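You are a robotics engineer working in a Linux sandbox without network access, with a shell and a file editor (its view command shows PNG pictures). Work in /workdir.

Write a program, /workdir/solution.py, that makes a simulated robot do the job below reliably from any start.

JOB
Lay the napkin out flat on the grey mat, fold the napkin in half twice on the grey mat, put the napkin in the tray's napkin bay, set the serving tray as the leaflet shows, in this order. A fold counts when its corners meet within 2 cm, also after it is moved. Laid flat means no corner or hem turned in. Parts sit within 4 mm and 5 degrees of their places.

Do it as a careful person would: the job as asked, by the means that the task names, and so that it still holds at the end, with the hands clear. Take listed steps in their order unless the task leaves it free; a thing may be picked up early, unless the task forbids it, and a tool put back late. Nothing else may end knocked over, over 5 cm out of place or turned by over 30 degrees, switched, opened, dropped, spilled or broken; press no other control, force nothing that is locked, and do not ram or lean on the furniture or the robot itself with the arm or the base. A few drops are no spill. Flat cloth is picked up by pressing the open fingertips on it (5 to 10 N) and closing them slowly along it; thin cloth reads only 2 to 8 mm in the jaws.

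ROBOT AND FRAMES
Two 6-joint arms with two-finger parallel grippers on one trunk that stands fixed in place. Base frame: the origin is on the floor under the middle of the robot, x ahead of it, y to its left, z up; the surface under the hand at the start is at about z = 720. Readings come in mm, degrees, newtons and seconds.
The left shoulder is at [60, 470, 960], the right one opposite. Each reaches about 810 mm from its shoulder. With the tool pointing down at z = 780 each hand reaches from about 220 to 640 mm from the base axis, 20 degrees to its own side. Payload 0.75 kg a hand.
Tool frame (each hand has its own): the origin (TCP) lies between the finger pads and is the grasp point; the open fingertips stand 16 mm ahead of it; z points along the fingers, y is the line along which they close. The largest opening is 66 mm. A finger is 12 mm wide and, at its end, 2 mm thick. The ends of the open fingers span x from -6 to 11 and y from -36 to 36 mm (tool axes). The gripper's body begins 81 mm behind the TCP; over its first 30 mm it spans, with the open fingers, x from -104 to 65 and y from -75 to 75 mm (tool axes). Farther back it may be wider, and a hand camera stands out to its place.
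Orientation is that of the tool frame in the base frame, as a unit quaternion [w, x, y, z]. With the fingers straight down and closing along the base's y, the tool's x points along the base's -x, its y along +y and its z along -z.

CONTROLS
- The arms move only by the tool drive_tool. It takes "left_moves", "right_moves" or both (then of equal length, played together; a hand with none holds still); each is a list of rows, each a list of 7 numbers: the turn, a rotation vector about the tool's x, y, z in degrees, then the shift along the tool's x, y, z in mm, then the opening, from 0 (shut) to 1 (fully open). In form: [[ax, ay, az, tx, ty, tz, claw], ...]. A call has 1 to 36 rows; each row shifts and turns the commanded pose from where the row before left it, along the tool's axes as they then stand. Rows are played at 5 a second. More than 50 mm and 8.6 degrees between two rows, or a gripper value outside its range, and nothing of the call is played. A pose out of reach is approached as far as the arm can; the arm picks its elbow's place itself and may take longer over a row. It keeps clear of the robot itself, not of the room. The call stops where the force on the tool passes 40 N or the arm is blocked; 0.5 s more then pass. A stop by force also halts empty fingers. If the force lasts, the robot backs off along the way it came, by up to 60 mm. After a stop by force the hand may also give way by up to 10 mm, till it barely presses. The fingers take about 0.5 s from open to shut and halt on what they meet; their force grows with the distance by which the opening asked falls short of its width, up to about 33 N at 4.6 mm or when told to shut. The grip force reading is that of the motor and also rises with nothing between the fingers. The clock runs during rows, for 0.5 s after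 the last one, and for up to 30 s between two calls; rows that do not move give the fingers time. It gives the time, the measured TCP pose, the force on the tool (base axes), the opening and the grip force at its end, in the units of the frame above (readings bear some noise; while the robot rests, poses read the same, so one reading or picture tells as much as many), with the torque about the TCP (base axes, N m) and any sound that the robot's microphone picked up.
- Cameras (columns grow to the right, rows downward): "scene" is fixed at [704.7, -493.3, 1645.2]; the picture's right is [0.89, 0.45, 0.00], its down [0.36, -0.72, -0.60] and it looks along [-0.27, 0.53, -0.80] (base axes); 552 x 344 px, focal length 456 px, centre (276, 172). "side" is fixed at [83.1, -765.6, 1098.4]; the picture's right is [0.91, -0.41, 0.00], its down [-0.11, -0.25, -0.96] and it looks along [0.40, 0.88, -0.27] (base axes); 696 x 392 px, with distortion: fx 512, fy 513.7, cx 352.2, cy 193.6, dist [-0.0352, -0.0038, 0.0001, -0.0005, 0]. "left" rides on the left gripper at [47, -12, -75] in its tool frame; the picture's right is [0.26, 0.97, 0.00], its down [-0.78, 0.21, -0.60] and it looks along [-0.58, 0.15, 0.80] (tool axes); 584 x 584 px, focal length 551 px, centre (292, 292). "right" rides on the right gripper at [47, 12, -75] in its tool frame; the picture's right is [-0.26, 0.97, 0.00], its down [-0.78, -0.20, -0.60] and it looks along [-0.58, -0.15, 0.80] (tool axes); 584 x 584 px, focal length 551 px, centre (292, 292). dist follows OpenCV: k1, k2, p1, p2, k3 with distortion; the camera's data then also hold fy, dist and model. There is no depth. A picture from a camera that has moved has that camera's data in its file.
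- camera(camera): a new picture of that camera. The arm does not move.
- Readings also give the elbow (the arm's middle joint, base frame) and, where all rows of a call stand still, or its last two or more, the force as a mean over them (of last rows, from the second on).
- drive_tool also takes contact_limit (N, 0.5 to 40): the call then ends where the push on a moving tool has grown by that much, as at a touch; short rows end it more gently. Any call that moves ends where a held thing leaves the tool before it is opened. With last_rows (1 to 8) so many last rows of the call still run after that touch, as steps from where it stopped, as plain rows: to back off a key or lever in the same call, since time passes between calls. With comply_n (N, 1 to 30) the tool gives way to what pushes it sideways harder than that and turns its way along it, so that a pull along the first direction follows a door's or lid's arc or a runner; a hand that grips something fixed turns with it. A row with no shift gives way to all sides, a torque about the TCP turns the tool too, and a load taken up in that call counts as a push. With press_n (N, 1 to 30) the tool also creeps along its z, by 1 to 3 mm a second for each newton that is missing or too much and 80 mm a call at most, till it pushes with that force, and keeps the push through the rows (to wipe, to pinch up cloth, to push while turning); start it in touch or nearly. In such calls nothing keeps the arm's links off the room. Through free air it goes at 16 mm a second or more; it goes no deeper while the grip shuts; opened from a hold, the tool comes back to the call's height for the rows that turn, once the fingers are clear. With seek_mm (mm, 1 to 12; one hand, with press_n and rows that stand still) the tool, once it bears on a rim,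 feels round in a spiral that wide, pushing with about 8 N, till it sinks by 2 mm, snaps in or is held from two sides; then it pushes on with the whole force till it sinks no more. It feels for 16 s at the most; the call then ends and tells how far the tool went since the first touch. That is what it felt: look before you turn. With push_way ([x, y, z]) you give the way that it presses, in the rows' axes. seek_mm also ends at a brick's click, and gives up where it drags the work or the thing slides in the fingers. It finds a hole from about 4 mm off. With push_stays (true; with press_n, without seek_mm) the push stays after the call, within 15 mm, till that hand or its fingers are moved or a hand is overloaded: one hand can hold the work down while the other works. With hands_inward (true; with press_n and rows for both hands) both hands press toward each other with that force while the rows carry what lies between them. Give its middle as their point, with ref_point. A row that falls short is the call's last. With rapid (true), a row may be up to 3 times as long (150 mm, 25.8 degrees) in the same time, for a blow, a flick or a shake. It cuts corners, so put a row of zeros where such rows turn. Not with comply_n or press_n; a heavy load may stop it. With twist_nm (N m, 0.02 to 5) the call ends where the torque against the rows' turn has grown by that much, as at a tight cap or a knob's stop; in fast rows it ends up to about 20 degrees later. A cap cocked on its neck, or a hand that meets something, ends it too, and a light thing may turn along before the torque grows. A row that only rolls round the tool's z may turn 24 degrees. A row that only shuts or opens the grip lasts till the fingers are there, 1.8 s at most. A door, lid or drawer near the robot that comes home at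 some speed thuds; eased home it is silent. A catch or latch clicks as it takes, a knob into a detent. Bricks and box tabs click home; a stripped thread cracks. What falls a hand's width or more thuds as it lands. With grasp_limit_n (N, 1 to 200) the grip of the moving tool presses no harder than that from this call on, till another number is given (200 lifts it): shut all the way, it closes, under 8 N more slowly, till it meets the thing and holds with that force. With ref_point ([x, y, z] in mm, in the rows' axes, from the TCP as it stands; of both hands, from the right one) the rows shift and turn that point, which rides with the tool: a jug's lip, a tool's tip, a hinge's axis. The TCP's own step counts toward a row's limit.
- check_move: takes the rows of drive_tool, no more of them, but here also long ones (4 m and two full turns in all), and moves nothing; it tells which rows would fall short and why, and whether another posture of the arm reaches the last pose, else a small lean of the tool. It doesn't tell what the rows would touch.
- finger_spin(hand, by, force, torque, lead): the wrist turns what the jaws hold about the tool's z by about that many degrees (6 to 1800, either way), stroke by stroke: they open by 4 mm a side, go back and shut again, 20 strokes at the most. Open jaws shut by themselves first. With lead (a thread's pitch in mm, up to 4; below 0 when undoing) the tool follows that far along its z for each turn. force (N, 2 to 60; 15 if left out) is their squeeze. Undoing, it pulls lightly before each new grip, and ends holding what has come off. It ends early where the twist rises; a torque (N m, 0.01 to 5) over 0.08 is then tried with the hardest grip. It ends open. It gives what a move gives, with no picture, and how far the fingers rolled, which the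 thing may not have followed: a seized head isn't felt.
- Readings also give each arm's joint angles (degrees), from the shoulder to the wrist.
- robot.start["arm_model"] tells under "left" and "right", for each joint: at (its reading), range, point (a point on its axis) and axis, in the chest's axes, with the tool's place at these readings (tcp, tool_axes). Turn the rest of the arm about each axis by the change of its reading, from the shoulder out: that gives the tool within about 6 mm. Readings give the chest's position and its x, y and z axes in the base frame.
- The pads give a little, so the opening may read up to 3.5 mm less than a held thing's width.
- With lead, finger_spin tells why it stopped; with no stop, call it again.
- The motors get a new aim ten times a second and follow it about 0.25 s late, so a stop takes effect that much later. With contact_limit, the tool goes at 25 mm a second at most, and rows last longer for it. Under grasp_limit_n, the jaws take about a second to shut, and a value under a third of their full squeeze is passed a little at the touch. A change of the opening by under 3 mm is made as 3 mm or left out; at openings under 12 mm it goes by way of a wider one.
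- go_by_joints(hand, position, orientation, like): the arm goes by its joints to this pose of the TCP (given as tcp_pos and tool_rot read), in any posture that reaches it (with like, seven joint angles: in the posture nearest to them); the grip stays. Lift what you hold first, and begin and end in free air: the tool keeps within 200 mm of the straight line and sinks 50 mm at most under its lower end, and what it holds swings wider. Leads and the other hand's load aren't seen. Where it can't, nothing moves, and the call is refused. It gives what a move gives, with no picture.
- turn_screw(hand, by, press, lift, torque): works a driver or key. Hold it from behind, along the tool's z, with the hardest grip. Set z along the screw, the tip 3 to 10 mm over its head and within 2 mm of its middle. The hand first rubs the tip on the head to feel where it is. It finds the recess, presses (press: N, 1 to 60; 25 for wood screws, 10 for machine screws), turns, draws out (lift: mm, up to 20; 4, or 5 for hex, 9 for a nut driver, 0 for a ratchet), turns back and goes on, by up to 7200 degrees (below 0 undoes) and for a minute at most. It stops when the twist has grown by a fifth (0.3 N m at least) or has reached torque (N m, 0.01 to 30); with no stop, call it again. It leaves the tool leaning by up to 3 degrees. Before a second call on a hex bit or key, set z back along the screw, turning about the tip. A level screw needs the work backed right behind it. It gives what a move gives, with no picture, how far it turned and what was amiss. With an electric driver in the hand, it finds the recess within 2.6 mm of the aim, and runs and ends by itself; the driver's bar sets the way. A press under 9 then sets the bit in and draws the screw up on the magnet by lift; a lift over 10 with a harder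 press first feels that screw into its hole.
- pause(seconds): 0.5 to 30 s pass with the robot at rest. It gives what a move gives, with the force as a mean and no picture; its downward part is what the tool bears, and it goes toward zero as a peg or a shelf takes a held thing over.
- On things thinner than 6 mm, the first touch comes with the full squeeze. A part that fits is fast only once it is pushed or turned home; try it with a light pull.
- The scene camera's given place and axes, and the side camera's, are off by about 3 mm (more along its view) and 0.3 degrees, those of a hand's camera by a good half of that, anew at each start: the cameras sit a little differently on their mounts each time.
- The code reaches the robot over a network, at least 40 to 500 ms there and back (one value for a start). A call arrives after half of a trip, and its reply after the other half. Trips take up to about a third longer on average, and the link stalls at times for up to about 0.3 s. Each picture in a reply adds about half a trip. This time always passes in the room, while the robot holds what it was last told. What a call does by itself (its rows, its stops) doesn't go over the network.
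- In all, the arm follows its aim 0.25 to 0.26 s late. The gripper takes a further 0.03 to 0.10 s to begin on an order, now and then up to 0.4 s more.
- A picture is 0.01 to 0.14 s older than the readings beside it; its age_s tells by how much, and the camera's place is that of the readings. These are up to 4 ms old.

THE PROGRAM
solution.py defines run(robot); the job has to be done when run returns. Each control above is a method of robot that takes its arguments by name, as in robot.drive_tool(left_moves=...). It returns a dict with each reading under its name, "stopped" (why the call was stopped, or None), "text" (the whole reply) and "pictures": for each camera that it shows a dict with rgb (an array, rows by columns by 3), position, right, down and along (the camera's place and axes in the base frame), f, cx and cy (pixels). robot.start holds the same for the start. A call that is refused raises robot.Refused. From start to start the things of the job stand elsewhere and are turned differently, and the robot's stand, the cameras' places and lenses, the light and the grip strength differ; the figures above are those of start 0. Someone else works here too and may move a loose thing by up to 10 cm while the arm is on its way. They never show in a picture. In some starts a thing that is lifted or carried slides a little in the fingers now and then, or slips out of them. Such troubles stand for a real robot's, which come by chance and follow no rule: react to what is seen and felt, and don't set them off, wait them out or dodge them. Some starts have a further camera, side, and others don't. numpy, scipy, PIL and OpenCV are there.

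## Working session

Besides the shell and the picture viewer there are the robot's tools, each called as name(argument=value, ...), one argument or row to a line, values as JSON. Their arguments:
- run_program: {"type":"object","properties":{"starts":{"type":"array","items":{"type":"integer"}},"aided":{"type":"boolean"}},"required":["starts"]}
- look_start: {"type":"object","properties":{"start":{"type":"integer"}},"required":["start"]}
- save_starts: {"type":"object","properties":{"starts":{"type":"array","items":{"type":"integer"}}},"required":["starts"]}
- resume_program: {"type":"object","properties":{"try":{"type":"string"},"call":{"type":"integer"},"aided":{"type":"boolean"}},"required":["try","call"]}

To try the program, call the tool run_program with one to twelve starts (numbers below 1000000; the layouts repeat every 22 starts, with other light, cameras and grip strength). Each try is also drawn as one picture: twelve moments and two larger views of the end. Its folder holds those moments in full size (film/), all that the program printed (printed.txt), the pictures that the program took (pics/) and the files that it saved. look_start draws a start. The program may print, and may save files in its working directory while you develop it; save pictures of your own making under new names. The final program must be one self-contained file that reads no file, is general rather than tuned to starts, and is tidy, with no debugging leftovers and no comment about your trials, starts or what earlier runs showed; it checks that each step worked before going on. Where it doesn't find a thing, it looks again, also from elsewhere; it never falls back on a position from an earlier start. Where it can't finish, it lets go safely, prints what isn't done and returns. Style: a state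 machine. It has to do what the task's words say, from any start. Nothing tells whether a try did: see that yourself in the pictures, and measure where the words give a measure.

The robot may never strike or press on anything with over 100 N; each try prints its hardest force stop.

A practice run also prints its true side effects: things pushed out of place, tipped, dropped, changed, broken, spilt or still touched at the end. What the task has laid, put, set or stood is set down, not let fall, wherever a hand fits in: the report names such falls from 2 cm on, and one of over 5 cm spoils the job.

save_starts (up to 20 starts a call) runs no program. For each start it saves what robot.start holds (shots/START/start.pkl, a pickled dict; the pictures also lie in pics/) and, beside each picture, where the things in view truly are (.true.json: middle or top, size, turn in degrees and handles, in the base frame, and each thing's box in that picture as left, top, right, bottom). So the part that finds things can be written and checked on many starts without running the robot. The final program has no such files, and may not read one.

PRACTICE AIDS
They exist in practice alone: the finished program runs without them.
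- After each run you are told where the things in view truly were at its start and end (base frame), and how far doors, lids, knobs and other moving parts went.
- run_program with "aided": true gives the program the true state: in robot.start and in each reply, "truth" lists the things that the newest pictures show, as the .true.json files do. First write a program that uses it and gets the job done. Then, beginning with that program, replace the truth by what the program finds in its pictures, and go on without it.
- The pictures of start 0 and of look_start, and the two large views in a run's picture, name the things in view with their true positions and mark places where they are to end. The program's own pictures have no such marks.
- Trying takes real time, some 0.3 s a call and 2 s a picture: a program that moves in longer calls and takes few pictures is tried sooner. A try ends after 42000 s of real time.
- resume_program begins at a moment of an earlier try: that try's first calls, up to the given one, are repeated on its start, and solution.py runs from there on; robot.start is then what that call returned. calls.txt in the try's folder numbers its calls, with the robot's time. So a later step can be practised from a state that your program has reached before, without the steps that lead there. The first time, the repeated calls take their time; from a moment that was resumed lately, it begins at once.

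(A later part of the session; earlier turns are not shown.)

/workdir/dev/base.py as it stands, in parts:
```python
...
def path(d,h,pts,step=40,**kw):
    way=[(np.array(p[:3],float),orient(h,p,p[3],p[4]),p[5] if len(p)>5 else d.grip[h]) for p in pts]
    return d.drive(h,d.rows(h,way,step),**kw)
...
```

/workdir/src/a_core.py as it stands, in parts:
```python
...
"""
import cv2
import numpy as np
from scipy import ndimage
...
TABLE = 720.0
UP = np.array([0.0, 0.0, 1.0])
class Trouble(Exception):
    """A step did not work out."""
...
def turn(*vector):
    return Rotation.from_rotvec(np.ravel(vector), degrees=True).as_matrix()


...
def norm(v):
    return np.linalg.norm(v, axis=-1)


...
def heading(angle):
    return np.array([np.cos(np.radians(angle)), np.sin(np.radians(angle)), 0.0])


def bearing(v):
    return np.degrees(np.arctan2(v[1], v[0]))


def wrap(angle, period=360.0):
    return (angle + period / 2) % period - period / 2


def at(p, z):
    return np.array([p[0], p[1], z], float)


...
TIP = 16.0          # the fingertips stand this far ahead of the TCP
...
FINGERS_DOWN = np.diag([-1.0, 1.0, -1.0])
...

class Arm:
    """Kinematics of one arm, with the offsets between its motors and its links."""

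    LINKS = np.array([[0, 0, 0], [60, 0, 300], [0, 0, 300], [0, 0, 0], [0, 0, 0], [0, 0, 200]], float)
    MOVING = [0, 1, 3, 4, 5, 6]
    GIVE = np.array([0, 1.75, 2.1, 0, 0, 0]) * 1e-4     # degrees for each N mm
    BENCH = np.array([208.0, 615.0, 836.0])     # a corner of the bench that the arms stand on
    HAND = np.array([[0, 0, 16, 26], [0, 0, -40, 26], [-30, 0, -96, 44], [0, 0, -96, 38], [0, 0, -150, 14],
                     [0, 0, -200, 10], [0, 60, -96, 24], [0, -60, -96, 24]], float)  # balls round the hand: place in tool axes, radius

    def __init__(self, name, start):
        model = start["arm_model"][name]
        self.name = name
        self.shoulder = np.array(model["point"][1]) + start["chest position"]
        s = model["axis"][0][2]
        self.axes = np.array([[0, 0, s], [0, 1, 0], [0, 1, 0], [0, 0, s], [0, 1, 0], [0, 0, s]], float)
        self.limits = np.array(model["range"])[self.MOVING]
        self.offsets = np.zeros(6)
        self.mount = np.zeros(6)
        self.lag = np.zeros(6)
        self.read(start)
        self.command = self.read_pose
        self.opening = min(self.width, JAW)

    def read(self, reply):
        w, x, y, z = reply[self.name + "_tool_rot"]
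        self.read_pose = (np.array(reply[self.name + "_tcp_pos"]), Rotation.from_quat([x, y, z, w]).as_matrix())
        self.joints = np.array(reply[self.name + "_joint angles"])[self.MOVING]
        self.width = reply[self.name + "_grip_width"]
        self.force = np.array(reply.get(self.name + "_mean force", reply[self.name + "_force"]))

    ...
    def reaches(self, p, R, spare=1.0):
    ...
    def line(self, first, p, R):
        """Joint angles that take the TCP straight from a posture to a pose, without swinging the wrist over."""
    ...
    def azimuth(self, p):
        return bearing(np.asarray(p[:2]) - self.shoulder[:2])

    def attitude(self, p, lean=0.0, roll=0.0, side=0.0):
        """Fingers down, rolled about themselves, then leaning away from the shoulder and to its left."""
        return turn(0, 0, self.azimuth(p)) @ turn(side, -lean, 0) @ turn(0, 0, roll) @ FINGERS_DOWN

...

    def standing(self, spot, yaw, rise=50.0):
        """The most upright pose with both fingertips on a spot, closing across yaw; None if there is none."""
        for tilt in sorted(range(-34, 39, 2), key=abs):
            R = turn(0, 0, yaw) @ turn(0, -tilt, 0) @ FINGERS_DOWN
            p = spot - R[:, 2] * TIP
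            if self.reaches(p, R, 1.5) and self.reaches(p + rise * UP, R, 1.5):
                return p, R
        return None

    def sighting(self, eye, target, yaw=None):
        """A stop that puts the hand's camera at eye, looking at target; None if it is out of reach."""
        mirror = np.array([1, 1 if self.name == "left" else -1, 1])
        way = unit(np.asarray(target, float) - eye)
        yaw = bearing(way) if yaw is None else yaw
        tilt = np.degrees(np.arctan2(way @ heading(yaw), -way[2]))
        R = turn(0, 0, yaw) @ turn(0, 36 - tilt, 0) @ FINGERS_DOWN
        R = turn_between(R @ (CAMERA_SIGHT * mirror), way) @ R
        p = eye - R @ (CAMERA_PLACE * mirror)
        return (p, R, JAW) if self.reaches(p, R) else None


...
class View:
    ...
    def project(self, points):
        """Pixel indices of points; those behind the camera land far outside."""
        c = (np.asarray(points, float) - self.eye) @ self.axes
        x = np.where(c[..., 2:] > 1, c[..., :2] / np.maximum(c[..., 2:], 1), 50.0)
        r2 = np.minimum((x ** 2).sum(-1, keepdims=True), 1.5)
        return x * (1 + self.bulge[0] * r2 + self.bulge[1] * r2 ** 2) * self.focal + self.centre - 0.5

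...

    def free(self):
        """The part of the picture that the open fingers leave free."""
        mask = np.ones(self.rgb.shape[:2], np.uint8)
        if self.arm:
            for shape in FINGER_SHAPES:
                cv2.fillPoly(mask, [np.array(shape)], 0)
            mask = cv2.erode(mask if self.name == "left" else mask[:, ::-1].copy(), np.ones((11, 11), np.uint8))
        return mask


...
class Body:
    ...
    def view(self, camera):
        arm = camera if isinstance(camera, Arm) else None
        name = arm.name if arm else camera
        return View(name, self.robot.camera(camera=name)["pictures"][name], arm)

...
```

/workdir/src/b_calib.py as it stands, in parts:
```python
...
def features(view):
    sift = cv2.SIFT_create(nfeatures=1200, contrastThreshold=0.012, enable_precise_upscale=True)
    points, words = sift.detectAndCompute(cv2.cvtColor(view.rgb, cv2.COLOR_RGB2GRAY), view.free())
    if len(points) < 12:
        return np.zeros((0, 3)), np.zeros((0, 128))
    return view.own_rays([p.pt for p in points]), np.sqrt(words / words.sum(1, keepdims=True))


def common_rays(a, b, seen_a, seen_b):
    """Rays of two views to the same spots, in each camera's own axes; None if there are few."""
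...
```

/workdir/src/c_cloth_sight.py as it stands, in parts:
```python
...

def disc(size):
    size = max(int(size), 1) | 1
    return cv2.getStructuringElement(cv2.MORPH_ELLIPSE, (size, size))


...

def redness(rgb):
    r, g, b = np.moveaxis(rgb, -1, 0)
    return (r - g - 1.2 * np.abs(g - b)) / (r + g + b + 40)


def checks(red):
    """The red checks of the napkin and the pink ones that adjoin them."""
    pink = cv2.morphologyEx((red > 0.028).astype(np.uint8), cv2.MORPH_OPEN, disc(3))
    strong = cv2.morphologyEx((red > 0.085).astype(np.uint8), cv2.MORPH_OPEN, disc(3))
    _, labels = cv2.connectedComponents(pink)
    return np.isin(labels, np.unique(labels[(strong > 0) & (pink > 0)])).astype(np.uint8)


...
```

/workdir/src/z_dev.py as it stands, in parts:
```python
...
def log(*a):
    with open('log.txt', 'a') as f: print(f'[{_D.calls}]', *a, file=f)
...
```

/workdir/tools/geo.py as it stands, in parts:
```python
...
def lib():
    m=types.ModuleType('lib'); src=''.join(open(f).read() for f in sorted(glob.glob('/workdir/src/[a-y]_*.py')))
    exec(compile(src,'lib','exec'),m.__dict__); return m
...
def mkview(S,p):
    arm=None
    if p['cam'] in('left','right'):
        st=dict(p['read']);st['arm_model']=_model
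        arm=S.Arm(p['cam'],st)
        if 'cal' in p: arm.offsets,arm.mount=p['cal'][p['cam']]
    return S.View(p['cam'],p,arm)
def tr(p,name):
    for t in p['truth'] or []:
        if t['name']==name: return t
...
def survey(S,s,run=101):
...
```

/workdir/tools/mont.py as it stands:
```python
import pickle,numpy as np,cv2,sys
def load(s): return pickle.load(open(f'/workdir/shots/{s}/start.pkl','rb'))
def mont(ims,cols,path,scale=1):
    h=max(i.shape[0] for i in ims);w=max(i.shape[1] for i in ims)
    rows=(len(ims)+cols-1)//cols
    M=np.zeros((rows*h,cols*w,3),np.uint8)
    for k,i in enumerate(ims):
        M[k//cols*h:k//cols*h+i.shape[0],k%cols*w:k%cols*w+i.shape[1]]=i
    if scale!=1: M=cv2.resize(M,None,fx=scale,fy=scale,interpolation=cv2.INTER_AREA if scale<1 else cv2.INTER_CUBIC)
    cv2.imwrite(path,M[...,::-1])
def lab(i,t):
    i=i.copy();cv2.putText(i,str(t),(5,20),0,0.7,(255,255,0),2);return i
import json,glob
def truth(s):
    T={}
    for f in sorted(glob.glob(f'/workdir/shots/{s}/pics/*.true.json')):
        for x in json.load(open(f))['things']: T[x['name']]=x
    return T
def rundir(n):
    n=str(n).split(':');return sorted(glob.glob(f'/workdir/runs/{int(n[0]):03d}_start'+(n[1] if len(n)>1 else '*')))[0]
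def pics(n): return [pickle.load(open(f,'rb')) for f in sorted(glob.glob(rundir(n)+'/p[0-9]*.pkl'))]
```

View /workdir/view/m.png

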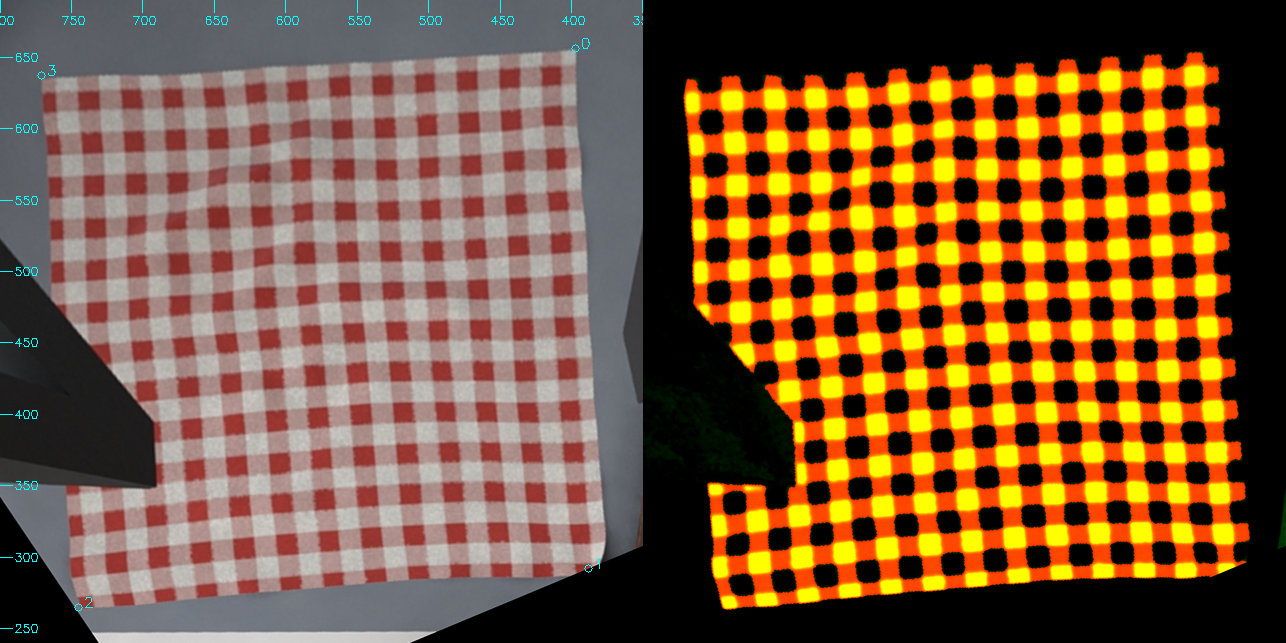

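```bash
cd /workdir && python3 - <<'E'
import re
s=open('src/a_core.py').read()
s=s.replace('''class Arm:
    """Kinematics''','''def facing(yaw, lean=0.0, side=0.0):
    """Tool axes with the fingers down and closing across yaw, then leaning toward it and to its left."""
    return turn(0, 0, yaw) @ turn(side, -lean, 0) @ FINGERS_DOWN


class Arm:
    """Kinematics''')
s=s.replace('''        return turn(0, 0, self.azimuth(p)) @ turn(side, -lean, 0) @ turn(0, 0, roll) @ FINGERS_DOWN''','''        return facing(self.azimuth(p), lean, side) @ turn(0, 0, -roll)''')
old=s[s.index('    def standing(self'):s.index('    def sighting(self')]
s=s.replace(old,'''    def handy(self, p, yaw):
        """Of yaw and its opposite, the one that rolls the wrist less."""
        return self.azimuth(p) + wrap(yaw - self.azimuth(p), 180)

    def poised(self, spot, R, opening=None):
        """A stop with the fingertips on a spot, leaning away from R as little as the reach demands."""
        out = np.cross(heading(self.azimuth(spot)), UP)
        for lean in sorted(range(-30, 61, 2), key=abs):
            axes = turn(out * lean) @ R
            if self.reaches(spot - axes[:, 2] * TIP, axes, 1.5):
                return spot - axes[:, 2] * TIP, axes, opening
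        raise Trouble(f"the {self.name} hand cannot reach {np.round(spot)}")

    def standing(self, spot, yaw, lean=0.0):
        """Tool axes with both fingertips on a spot, closing across yaw and leaning as near to lean as may be."""
        for change in sorted(range(-44, 45, 2), key=abs):
            R = facing(yaw, lean + change)
            if all(self.reaches(spot - R[:, 2] * TIP + rise * UP, R, 1.5) for rise in (0, 50)):
                return R
        raise Trouble(f"the {self.name} hand cannot stand at {np.round(spot)}")

''')
s=s.replace("        R = turn(0, 0, yaw) @ turn(0, 36 - tilt, 0) @ FINGERS_DOWN\n","        R = facing(yaw, tilt - 36)\n")
s=s.replace('''    def free(self):''','''    def shows(self, image, points):
        """What an image of this view holds at a grid of points; NaN where they are not seen."""
        image = image.astype(np.float32)
        image[self.free() == 0] = np.nan
        return cv2.remap(image, self.project(points).astype(np.float32), None, cv2.INTER_LINEAR,
                         borderValue=(np.nan,) * 3)

    def free(self):''')
s=s.replace("import cv2\n","import warnings\n\nimport cv2\n",1)
open('src/a_core.py','w').write(s)
E
cat > src/c_plan.py <<'E'


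# ------------------------------------------------------ the table from above

CELL = 2.0
PLAN_CORNER, PLAN_CELLS = np.array([130.0, -560.0]), (390, 740)
MAT_SIZE, TRAY_SIZE = np.array([540.0, 560.0]), np.array([330.0, 270.0])
TRAY_TOP, BAY_FLOOR = TABLE + 20, TABLE + 6


def plan(level):
    """A grid of points over the table: rows run along x, columns along y."""
    cells = np.moveaxis(np.indices(PLAN_CELLS), 0, -1)
    return np.dstack([PLAN_CORNER + cells * CELL, np.full(PLAN_CELLS, level)])


def mosaic(views, images, points):
    """What most of the views show at the points."""
    with warnings.catch_warnings(action="ignore"):
        return np.nanmedian([view.shows(image, points) for view, image in zip(views, images)], 0)


def disc(size):
    size = max(int(size), 1) | 1
    return cv2.getStructuringElement(cv2.MORPH_ELLIPSE, (size, size))


def balanced(view):
    """The picture, smoothed a little and rid of its colour cast."""
    rgb = cv2.GaussianBlur(view.rgb.astype(np.float32), (0, 0), 0.9)
    pixels = rgb[view.free() > 0][::7]
    pixels = pixels[(pixels.max(1) < 245) & (pixels.min(1) > 45) & (pixels.min(1) > 0.72 * pixels.max(1))]
    cast = np.median(pixels / pixels.mean(1, keepdims=True), 0) if len(pixels) > 500 else 1.0
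    return rgb / np.float32(cast)


class Frame:
    """A rectangle on the table."""

    def __init__(self, middle, yaw, size):
        self.middle, self.yaw, self.size = at(middle, TABLE), yaw, np.asarray(size)

    def place(self, x, y, z=TABLE):
        return at(self.middle + turn(0, 0, self.yaw) @ [x, y, 0], z)

    def own(self, points):
        return ((np.asarray(points) - self.middle) @ turn(0, 0, self.yaw))[..., :2]

    def margin(self, points):
        """How far the points lie inside the rectangle."""
        return (self.size / 2 - np.abs(self.own(points))).min(-1)

    @property
    def corners(self):
        return np.array([self.place(*(self.size / 2 * signs)) for signs in ([-1, -1], [1, -1], [1, 1], [-1, 1])])

    @classmethod
    def found(cls, evidence, size, yaws):
        """The rectangle of that size whose border has the most evidence inside and the least outside."""
        known = np.isfinite(evidence)
        evidence = np.where(known, evidence, np.mean(evidence[known])).astype(np.float32)
        reach = int(norm(size) / 2 / CELL) + 8
        offsets = np.dstack([*np.indices((2 * reach + 1,) * 2) - reach, np.zeros((2 * reach + 1,) * 2)]) * CELL
        fits = []
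        for yaw in yaws:
            margin = cls(np.zeros(2), yaw, size).margin(offsets)
            ring = np.clip(margin / CELL, -1, 1) * (np.abs(margin) < 10)
            scores = cv2.filter2D(evidence, -1, (2 * ring / np.abs(ring).sum()).astype(np.float32))
            cell = np.unravel_index(scores.argmax(), scores.shape)
            fits.append((scores[cell], cls(PLAN_CORNER + CELL * np.array(cell), yaw, size)))
        return max(fits, key=lambda fit: fit[0])


def brownness(rgb):
    r, g, b = np.moveaxis(rgb, -1, 0)
    return np.clip((r - b - 2 * np.maximum(np.abs(g - (0.35 * r + 0.65 * b)) - 0.15 * (r - b), 0)) / (r + g + b + 20) / 0.13, 0, 1)


def find_tray(views):
    evidence = mosaic(views, [brownness(balanced(view)) for view in views], plan(TRAY_TOP - 4))
    _, tray = Frame.found(evidence, TRAY_SIZE, np.arange(-42, 43, 3))
    score, tray = Frame.found(evidence, TRAY_SIZE, tray.yaw + np.arange(-2, 2.1, 0.5))
    if score < 0.3:
        raise Trouble("the tray is not seen")
    return tray


def find_mat(views):
    evidence = mosaic(views, [-np.log(balanced(view).mean(2) + 30) for view in views], plan(TABLE))
    score, mat = Frame.found(evidence, MAT_SIZE, np.arange(-6, 7, 2))
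    if score < 0.1:
        raise Trouble("the mat is not seen")
    return mat
E
python3 - <<'E'
s=open('/workdir/src/c_cloth_sight.py').read()
s=s[:s.index('def disc(')]+s[s.index('def redness('):]
s=s.replace('def redness(','''NAPKIN = 372.0      # length of a hem
CHECK = NAPKIN / 12.5   # period of its pattern


def redness(''')
s+='''

class Lying:
    """The outline and pattern of the napkin where it lies, from views above it."""

    def __init__(self, views, level=TABLE + 1):
        self.level, points = level, plan(level)
        reds = [redness(balanced(view)) for view in views]
        self.red = mosaic(views, reds, points)
        seen = mosaic(views, [checks(red) for red in reds], points)
        labels, count = ndimage.label(cv2.morphologyEx((seen > 0.5).astype(np.uint8), cv2.MORPH_CLOSE, disc(34 / CELL)))
        sizes = np.bincount(labels.ravel(), minlength=2)[1:] * CELL ** 2
        if sizes.max() < 0.04 * NAPKIN ** 2:
            raise Trouble("the napkin is not seen")
        self.mask = ndimage.binary_fill_holes(labels == 1 + sizes.argmax())
        self.share = self.mask.sum() * CELL ** 2 / NAPKIN ** 2
        self.points = points[self.mask]
        self.outline = points[self.mask & ~ndimage.binary_erosion(self.mask)]
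        self.hidden = points[self.mask & ndimage.binary_dilation(np.isnan(seen), iterations=2)]
        middle, size, yaw = cv2.minAreaRect(self.outline[:, :2].astype(np.float32))
        self.frame = Frame(middle, wrap(yaw, 90), np.array(size if abs(wrap(yaw, 180)) < 45 else size[::-1]) + CELL)

    def depth(self, spots):
        """How far inside the outline the spots lie."""
        cells = np.moveaxis(np.asarray(spots)[..., :2] - PLAN_CORNER, -1, 0) / CELL
        return ndimage.map_coordinates(ndimage.distance_transform_edt(self.mask) * CELL, cells.reshape(2, -1), order=1)

    def stripes(self, spot, yaws, reach=36.0):
        """Strength and phase, as complex numbers, of the stripes that cross each yaw round a spot."""
        offsets, red = self.points - at(spot, self.level), np.nan_to_num(np.clip(self.red[self.mask], 0, 0.25))
        near = norm(offsets) < reach
        weights = np.cos(norm(offsets[near]) / reach * np.pi / 2)
        red = (red[near] - np.average(red[near], weights=weights)) * weights / weights.sum()
        return np.exp(-2j * np.pi / CHECK * np.array([heading(yaw) for yaw in yaws]) @ offsets[near].T) @ red

    def corner(self, outward):
        """The corner that points about that way: its place, the ways of its hems and how much is cut off it."""
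        point = self.outline[np.argmax(self.outline @ heading(outward))]
        near = self.points[norm(self.points - point) < 50]
        inward = bearing(near.mean(0) - point)
        yaws = inward - 45 + np.arange(-30.0, 31.0)
        strength = np.abs(self.stripes(near.mean(0), yaws)) + np.abs(self.stripes(near.mean(0), yaws + 90))
        hems = np.array([heading(yaws[strength.argmax()] + angle) for angle in (0, 90)])
        place = at((np.min(near @ hems.T, 0) - CELL / 2) @ hems, self.level)
        return place, hems, norm(self.outline - place).min()

    def corners(self):
        return np.array([self.corner(self.frame.yaw + angle)[0] for angle in (-135, -45, 45, 135)])
'''
open('/workdir/src/d_cloth_sight.py','w').write(s)
E
rm src/c_cloth_sight.py; python3 - <<'E'
import sys,time;sys.path.insert(0,'/workdir/tools')
from geo import *
S=lib()
of=S.Frame.found.__func__
def spy(cls,*a):
    r=of(cls,*a); print(round(float(r[0]),2),end=' '); return r
S.Frame.found=classmethod(spy)
for s in range(11):
    V,T=survey(S,s);t=time.time();tr_=S.find_tray(V);m=S.find_mat(V)
    print(s,tr_.middle[:2]-T['serving tray']['centre'][:2],tr_.yaw-90-T['serving tray']['yaw'],m.middle[:2]-T['grey mat']['top'][:2],m.yaw,round(time.time()-t,1))
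print([ (k,v.get('centre'),v.get('size')) for k,v in T.items() if 'carton' not in k][12:])
for r,tag in (('098','flat'),('065','slid'),('091','end')):
    p=[p for p in pics(r) if p['tag']==tag][-1]; n=S.Lying([mkview(S,p)]); print(r,n.share,n.frame.size,n.frame.yaw,len(n.hidden),n.corners()[:,:2].round().tolist(),[round(n.corner(n.frame.yaw+a)[2]) for a in (-135,-45,45,135)],tr(p,'napkin')['own_corners'])
p=[p for p in pics('029') if p['tag']=='double'][-1]; n=S.Lying([mkview(S,p)]); print(n.corner(155),tr(p,'napkin')['own_corners'])
E
```

```text
0.49 0.52 0.44 0 [ 1. -4.] -2.0 [ 4. -2.] 0 2.1
0.64 0.64 0.46 1 [-1. -1.] 0.5 [-4.  2.] 0 1.9
0.63 0.63 0.45 2 [5. 3.] 0.5 [-2.  8.] 2 1.9
0.62 0.62 0.5 3 [-1.  1.] 0.5 [-2.  0.] 0 1.9
0.64 0.64 0.46 4 [ 4. -2.] -0.5 [ 6. -2.] 0 1.9
0.81 0.81 0.42 5 [-8. -3.] 0.5 [-10.  -6.] 0 1.9
0.54 0.55 0.45 6 [15.  0.] 0.0 [14.  2.] 0 1.9
0.61 0.65 0.49 7 [ 4. -4.] -0.5 [ 6. -6.] 0 1.9
0.7 0.71 0.48 8 [-3.  1.] 0.5 [-2. -2.] 0 1.9
0.75 0.77 0.41 9 [0. 0.] 0.5 [-286.    0.] 0 1.8
0.73 0.78 0.47 10 [ 1. -1.] 0.0 [ 0. -2.] 0 1.8
[('olive oil tin', [312.0, -325.0, 740.0], [133.0, 54.0, 40.0]), ('caper jar', [443.0, -325.0, 753.0], [52.0, 52.0, 65.0]), ('sea salt box', [533.0, -320.0, 740.0], [80.0, 54.0, 40.0]), ('shipping label', [593.0, -445.0, 795.0], [76.0, 114.0, 0.0]), ('label feeder', [619.0, -445.0, 757.0], [120.0, 118.0, 75.0]), ('tray leaflet', [766.0, 28.0, 853.0], [420.0, 193.0, 265.0])]
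098 0.9102208347785872 [373.71 379.03] 3.814074993133545 310 [[287.0, 373.0], [655.0, 398.0], [635.0, 774.0], [259.0, 749.0]] [12, 12, 5, 8] [[656.0, 397.0, 721.0], [292.0, 388.0, 739.0], [265.0, 745.0, 721.0], [637.0, 771.0, 721.0]]
065 0.4719909816163718 [379.08 188.66] -1.3639297485351562 79 [[262.0, 512.0], [638.0, 503.0], [637.0, 686.0], [262.0, 697.0]] [12, 10, 19, 14] [[263.0, 515.0, 723.0], [265.0, 512.0, 721.0], [636.0, 522.0, 721.0], [631.0, 502.0, 721.0]]
091 0.23468030986241184 [195.51 192.67] 4.698680400848389 82 [[270.0, 473.0], [462.0, 481.0], [439.0, 676.0], [259.0, 659.0]] [35, 6, 15, 7] [[435.0, 484.0, 721.0], [458.0, 493.0, 721.0], [457.0, 486.0, 721.0], [458.0, 483.0, 722.0]]
(array([253.03, 348.88, 721.  ]), array([[ 0.38, -0.93,  0.  ],
       [ 0.93,  0.38,  0.  ]]), np.float64(22.983869812370987)) [[472.0, 479.0, 721.0], [485.0, 183.0, 895.0], [394.0, 440.0, 726.0], [744.0, 551.0, 721.0]]
```

```bash
cd /workdir && python3 - <<'E'
import sys,time;sys.path.insert(0,'/workdir/tools')
from geo import *
S=lib(); ims=[]
for s in (0,5,6,7,9,10):
    V,T=survey(S,s); seen=[S.features(v) for v in V]; P=[]
    for i in range(len(V)):
        for j in range(i):
            r=S.common_rays(V[i],V[j],seen[i],seen[j])
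            if not r: continue
            a,b=r[0]@V[i].axes.T,r[1]@V[j].axes.T; d=V[j].eye-V[i].eye; c=(a*b).sum(1)
            t=(a@d-c*(b@d))/(1-c*c); u=(c*(a@d)-b@d)/(1-c*c); X=V[i].eye+a*t[:,None]; ok=(np.linalg.norm(X-V[j].eye-b*u[:,None],axis=1)<1)&(c<0.99); P.append(X[ok])
    P=np.concatenate(P); t=T['serving tray']; F=S.Frame(t['centre'],t['yaw']+90,S.TRAY_SIZE); o=F.own(P)
    lab=(o[:,0]>65)&(o[:,0]<165)&(abs(o[:,1])<135)&(P[:,2]<765)
    print(s,len(P),'labels z',np.percentile(P[lab,2],[10,30,50,70,90]) if lab.any() else None,lab.sum(),'chest',load(s)['chest position'],np.array(load(s)['chest axes'])[0])
    im=np.full((300,460,3),255,np.uint8)
    for p in P: cv2.circle(im,(int((p[0]-150)*0.6),int(290-(p[2]-700)*1.5)),1,(0,0,200) if p[1]<t['centre'][1]-140 else (200,0,0),-1)
    for z in (720,740): cv2.line(im,(0,int(290-(z-700)*1.5)),(460,int(290-(z-700)*1.5)),(0,160,0),1)
    cv2.putText(im,str(s),(3,14),0,0.5,(0,0,0),1); ims.append(im)
mont(ims,3,'view/m.png')
E
```

```text
0 1018 labels z [740.26 740.74 741.08 741.66 742.53] 199 chest [-0.0, -0.2, 960.0] [ 1. -0.  0.]
5 1002 labels z [737.98 739.17 740.09 741.12 742.88] 194 chest [0.1, 0.1, 960.1] [ 1. -0.  0.]
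6 887 labels z [731.25 742.86 743.67 744.35 750.15] 177 chest [-0.1, 0.0, 960.0] [1. 0. 0.]
7 661 labels z [739.43 740.88 741.3  741.64 747.44] 134 chest [0.0, -0.0, 960.0] [ 1. -0.  0.]
9 1103 labels z [735.32 736.61 737.17 737.74 738.96] 204 chest [0.0, 0.1, 960.1] [ 1. -0.  0.]
10 1055 labels z [735.55 736.83 737.33 737.89 739.53] 209 chest [0.1, 0.0, 960.0] [ 1. -0.  0.]
```

View /workdir/view/m.png

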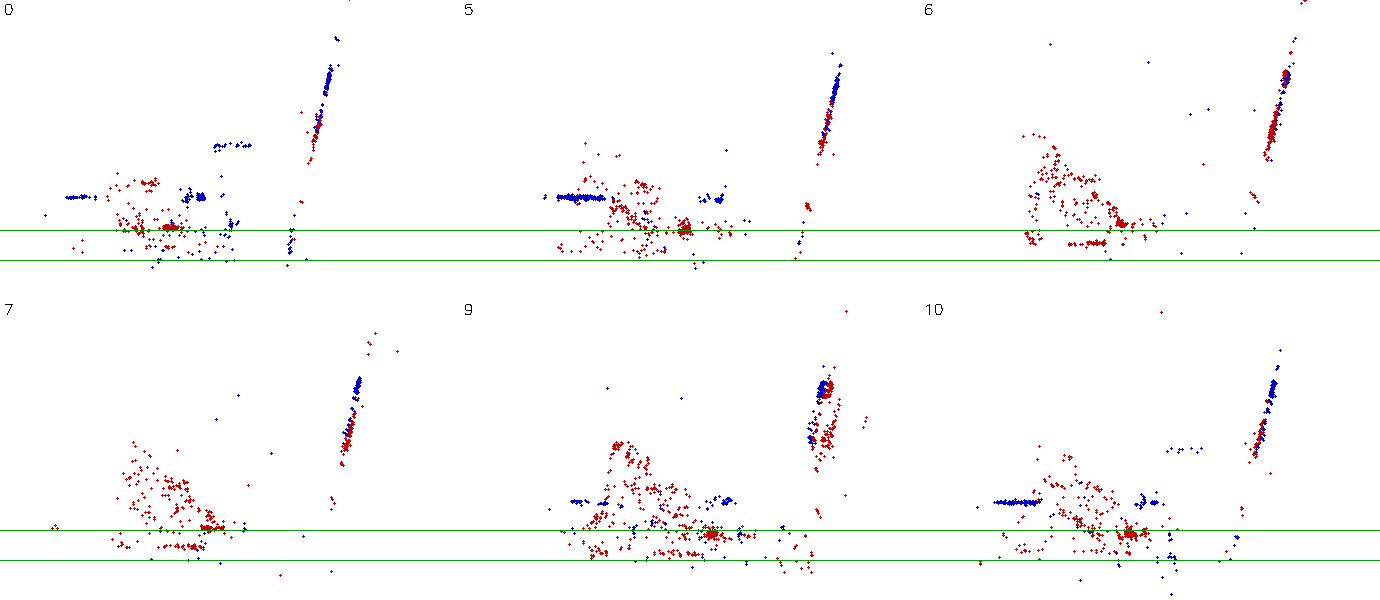

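```bash
cd /workdir && python3 - <<'E'
import sys,time;sys.path.insert(0,'/workdir/tools')
from geo import *
S=lib(); ims=[]
for s in range(11):
    V,T=survey(S,s); F=S.find_tray(V); im=np.full((300,300,3),255,np.uint8); rng=np.random.default_rng(0)
    wood=np.array([F.place(x,y,726) for x in np.arange(-140,50,3) for y in (-118,-112,115,120)]+[F.place(x,y,740) for x in (158,104) for y in np.arange(-120,120,2)])
    cl=np.array([F.place(x,y,760) for x in np.arange(-70,10,2) for y in np.arange(-40,30,2)])
    for v in V:
        b=S.balanced(v)
        for P,col in ((cl,(220,0,0)),(wood,(0,90,0))):
            c=v.shows(b,P[None])[0]; c=c[np.isfinite(c[:,0])]
            if not len(c): continue
            c=c[rng.integers(0,len(c),150)]; n=c.sum(1)+40; x=(c[:,0]-c[:,1])/n; y=(c[:,1]-c[:,2])/n
            for a,bb in zip(x,y): cv2.circle(im,(int(40+a*600),int(200-bb*1200)),0,col,-1)
    for k,col in ((1.2,(0,0,255)),(2.2,(255,0,255))):
        for sg in (1,-1): cv2.line(im,(int(40+0.028*600),200),(int(40+(0.028+k*0.1)*600),int(200-sg*120)),col,1)
    cv2.putText(im,str(s),(3,14),0,0.5,(0,0,0),1); ims.append(im)
mont(ims,4,'view/m.png')
E
```

```text
(no output)
```

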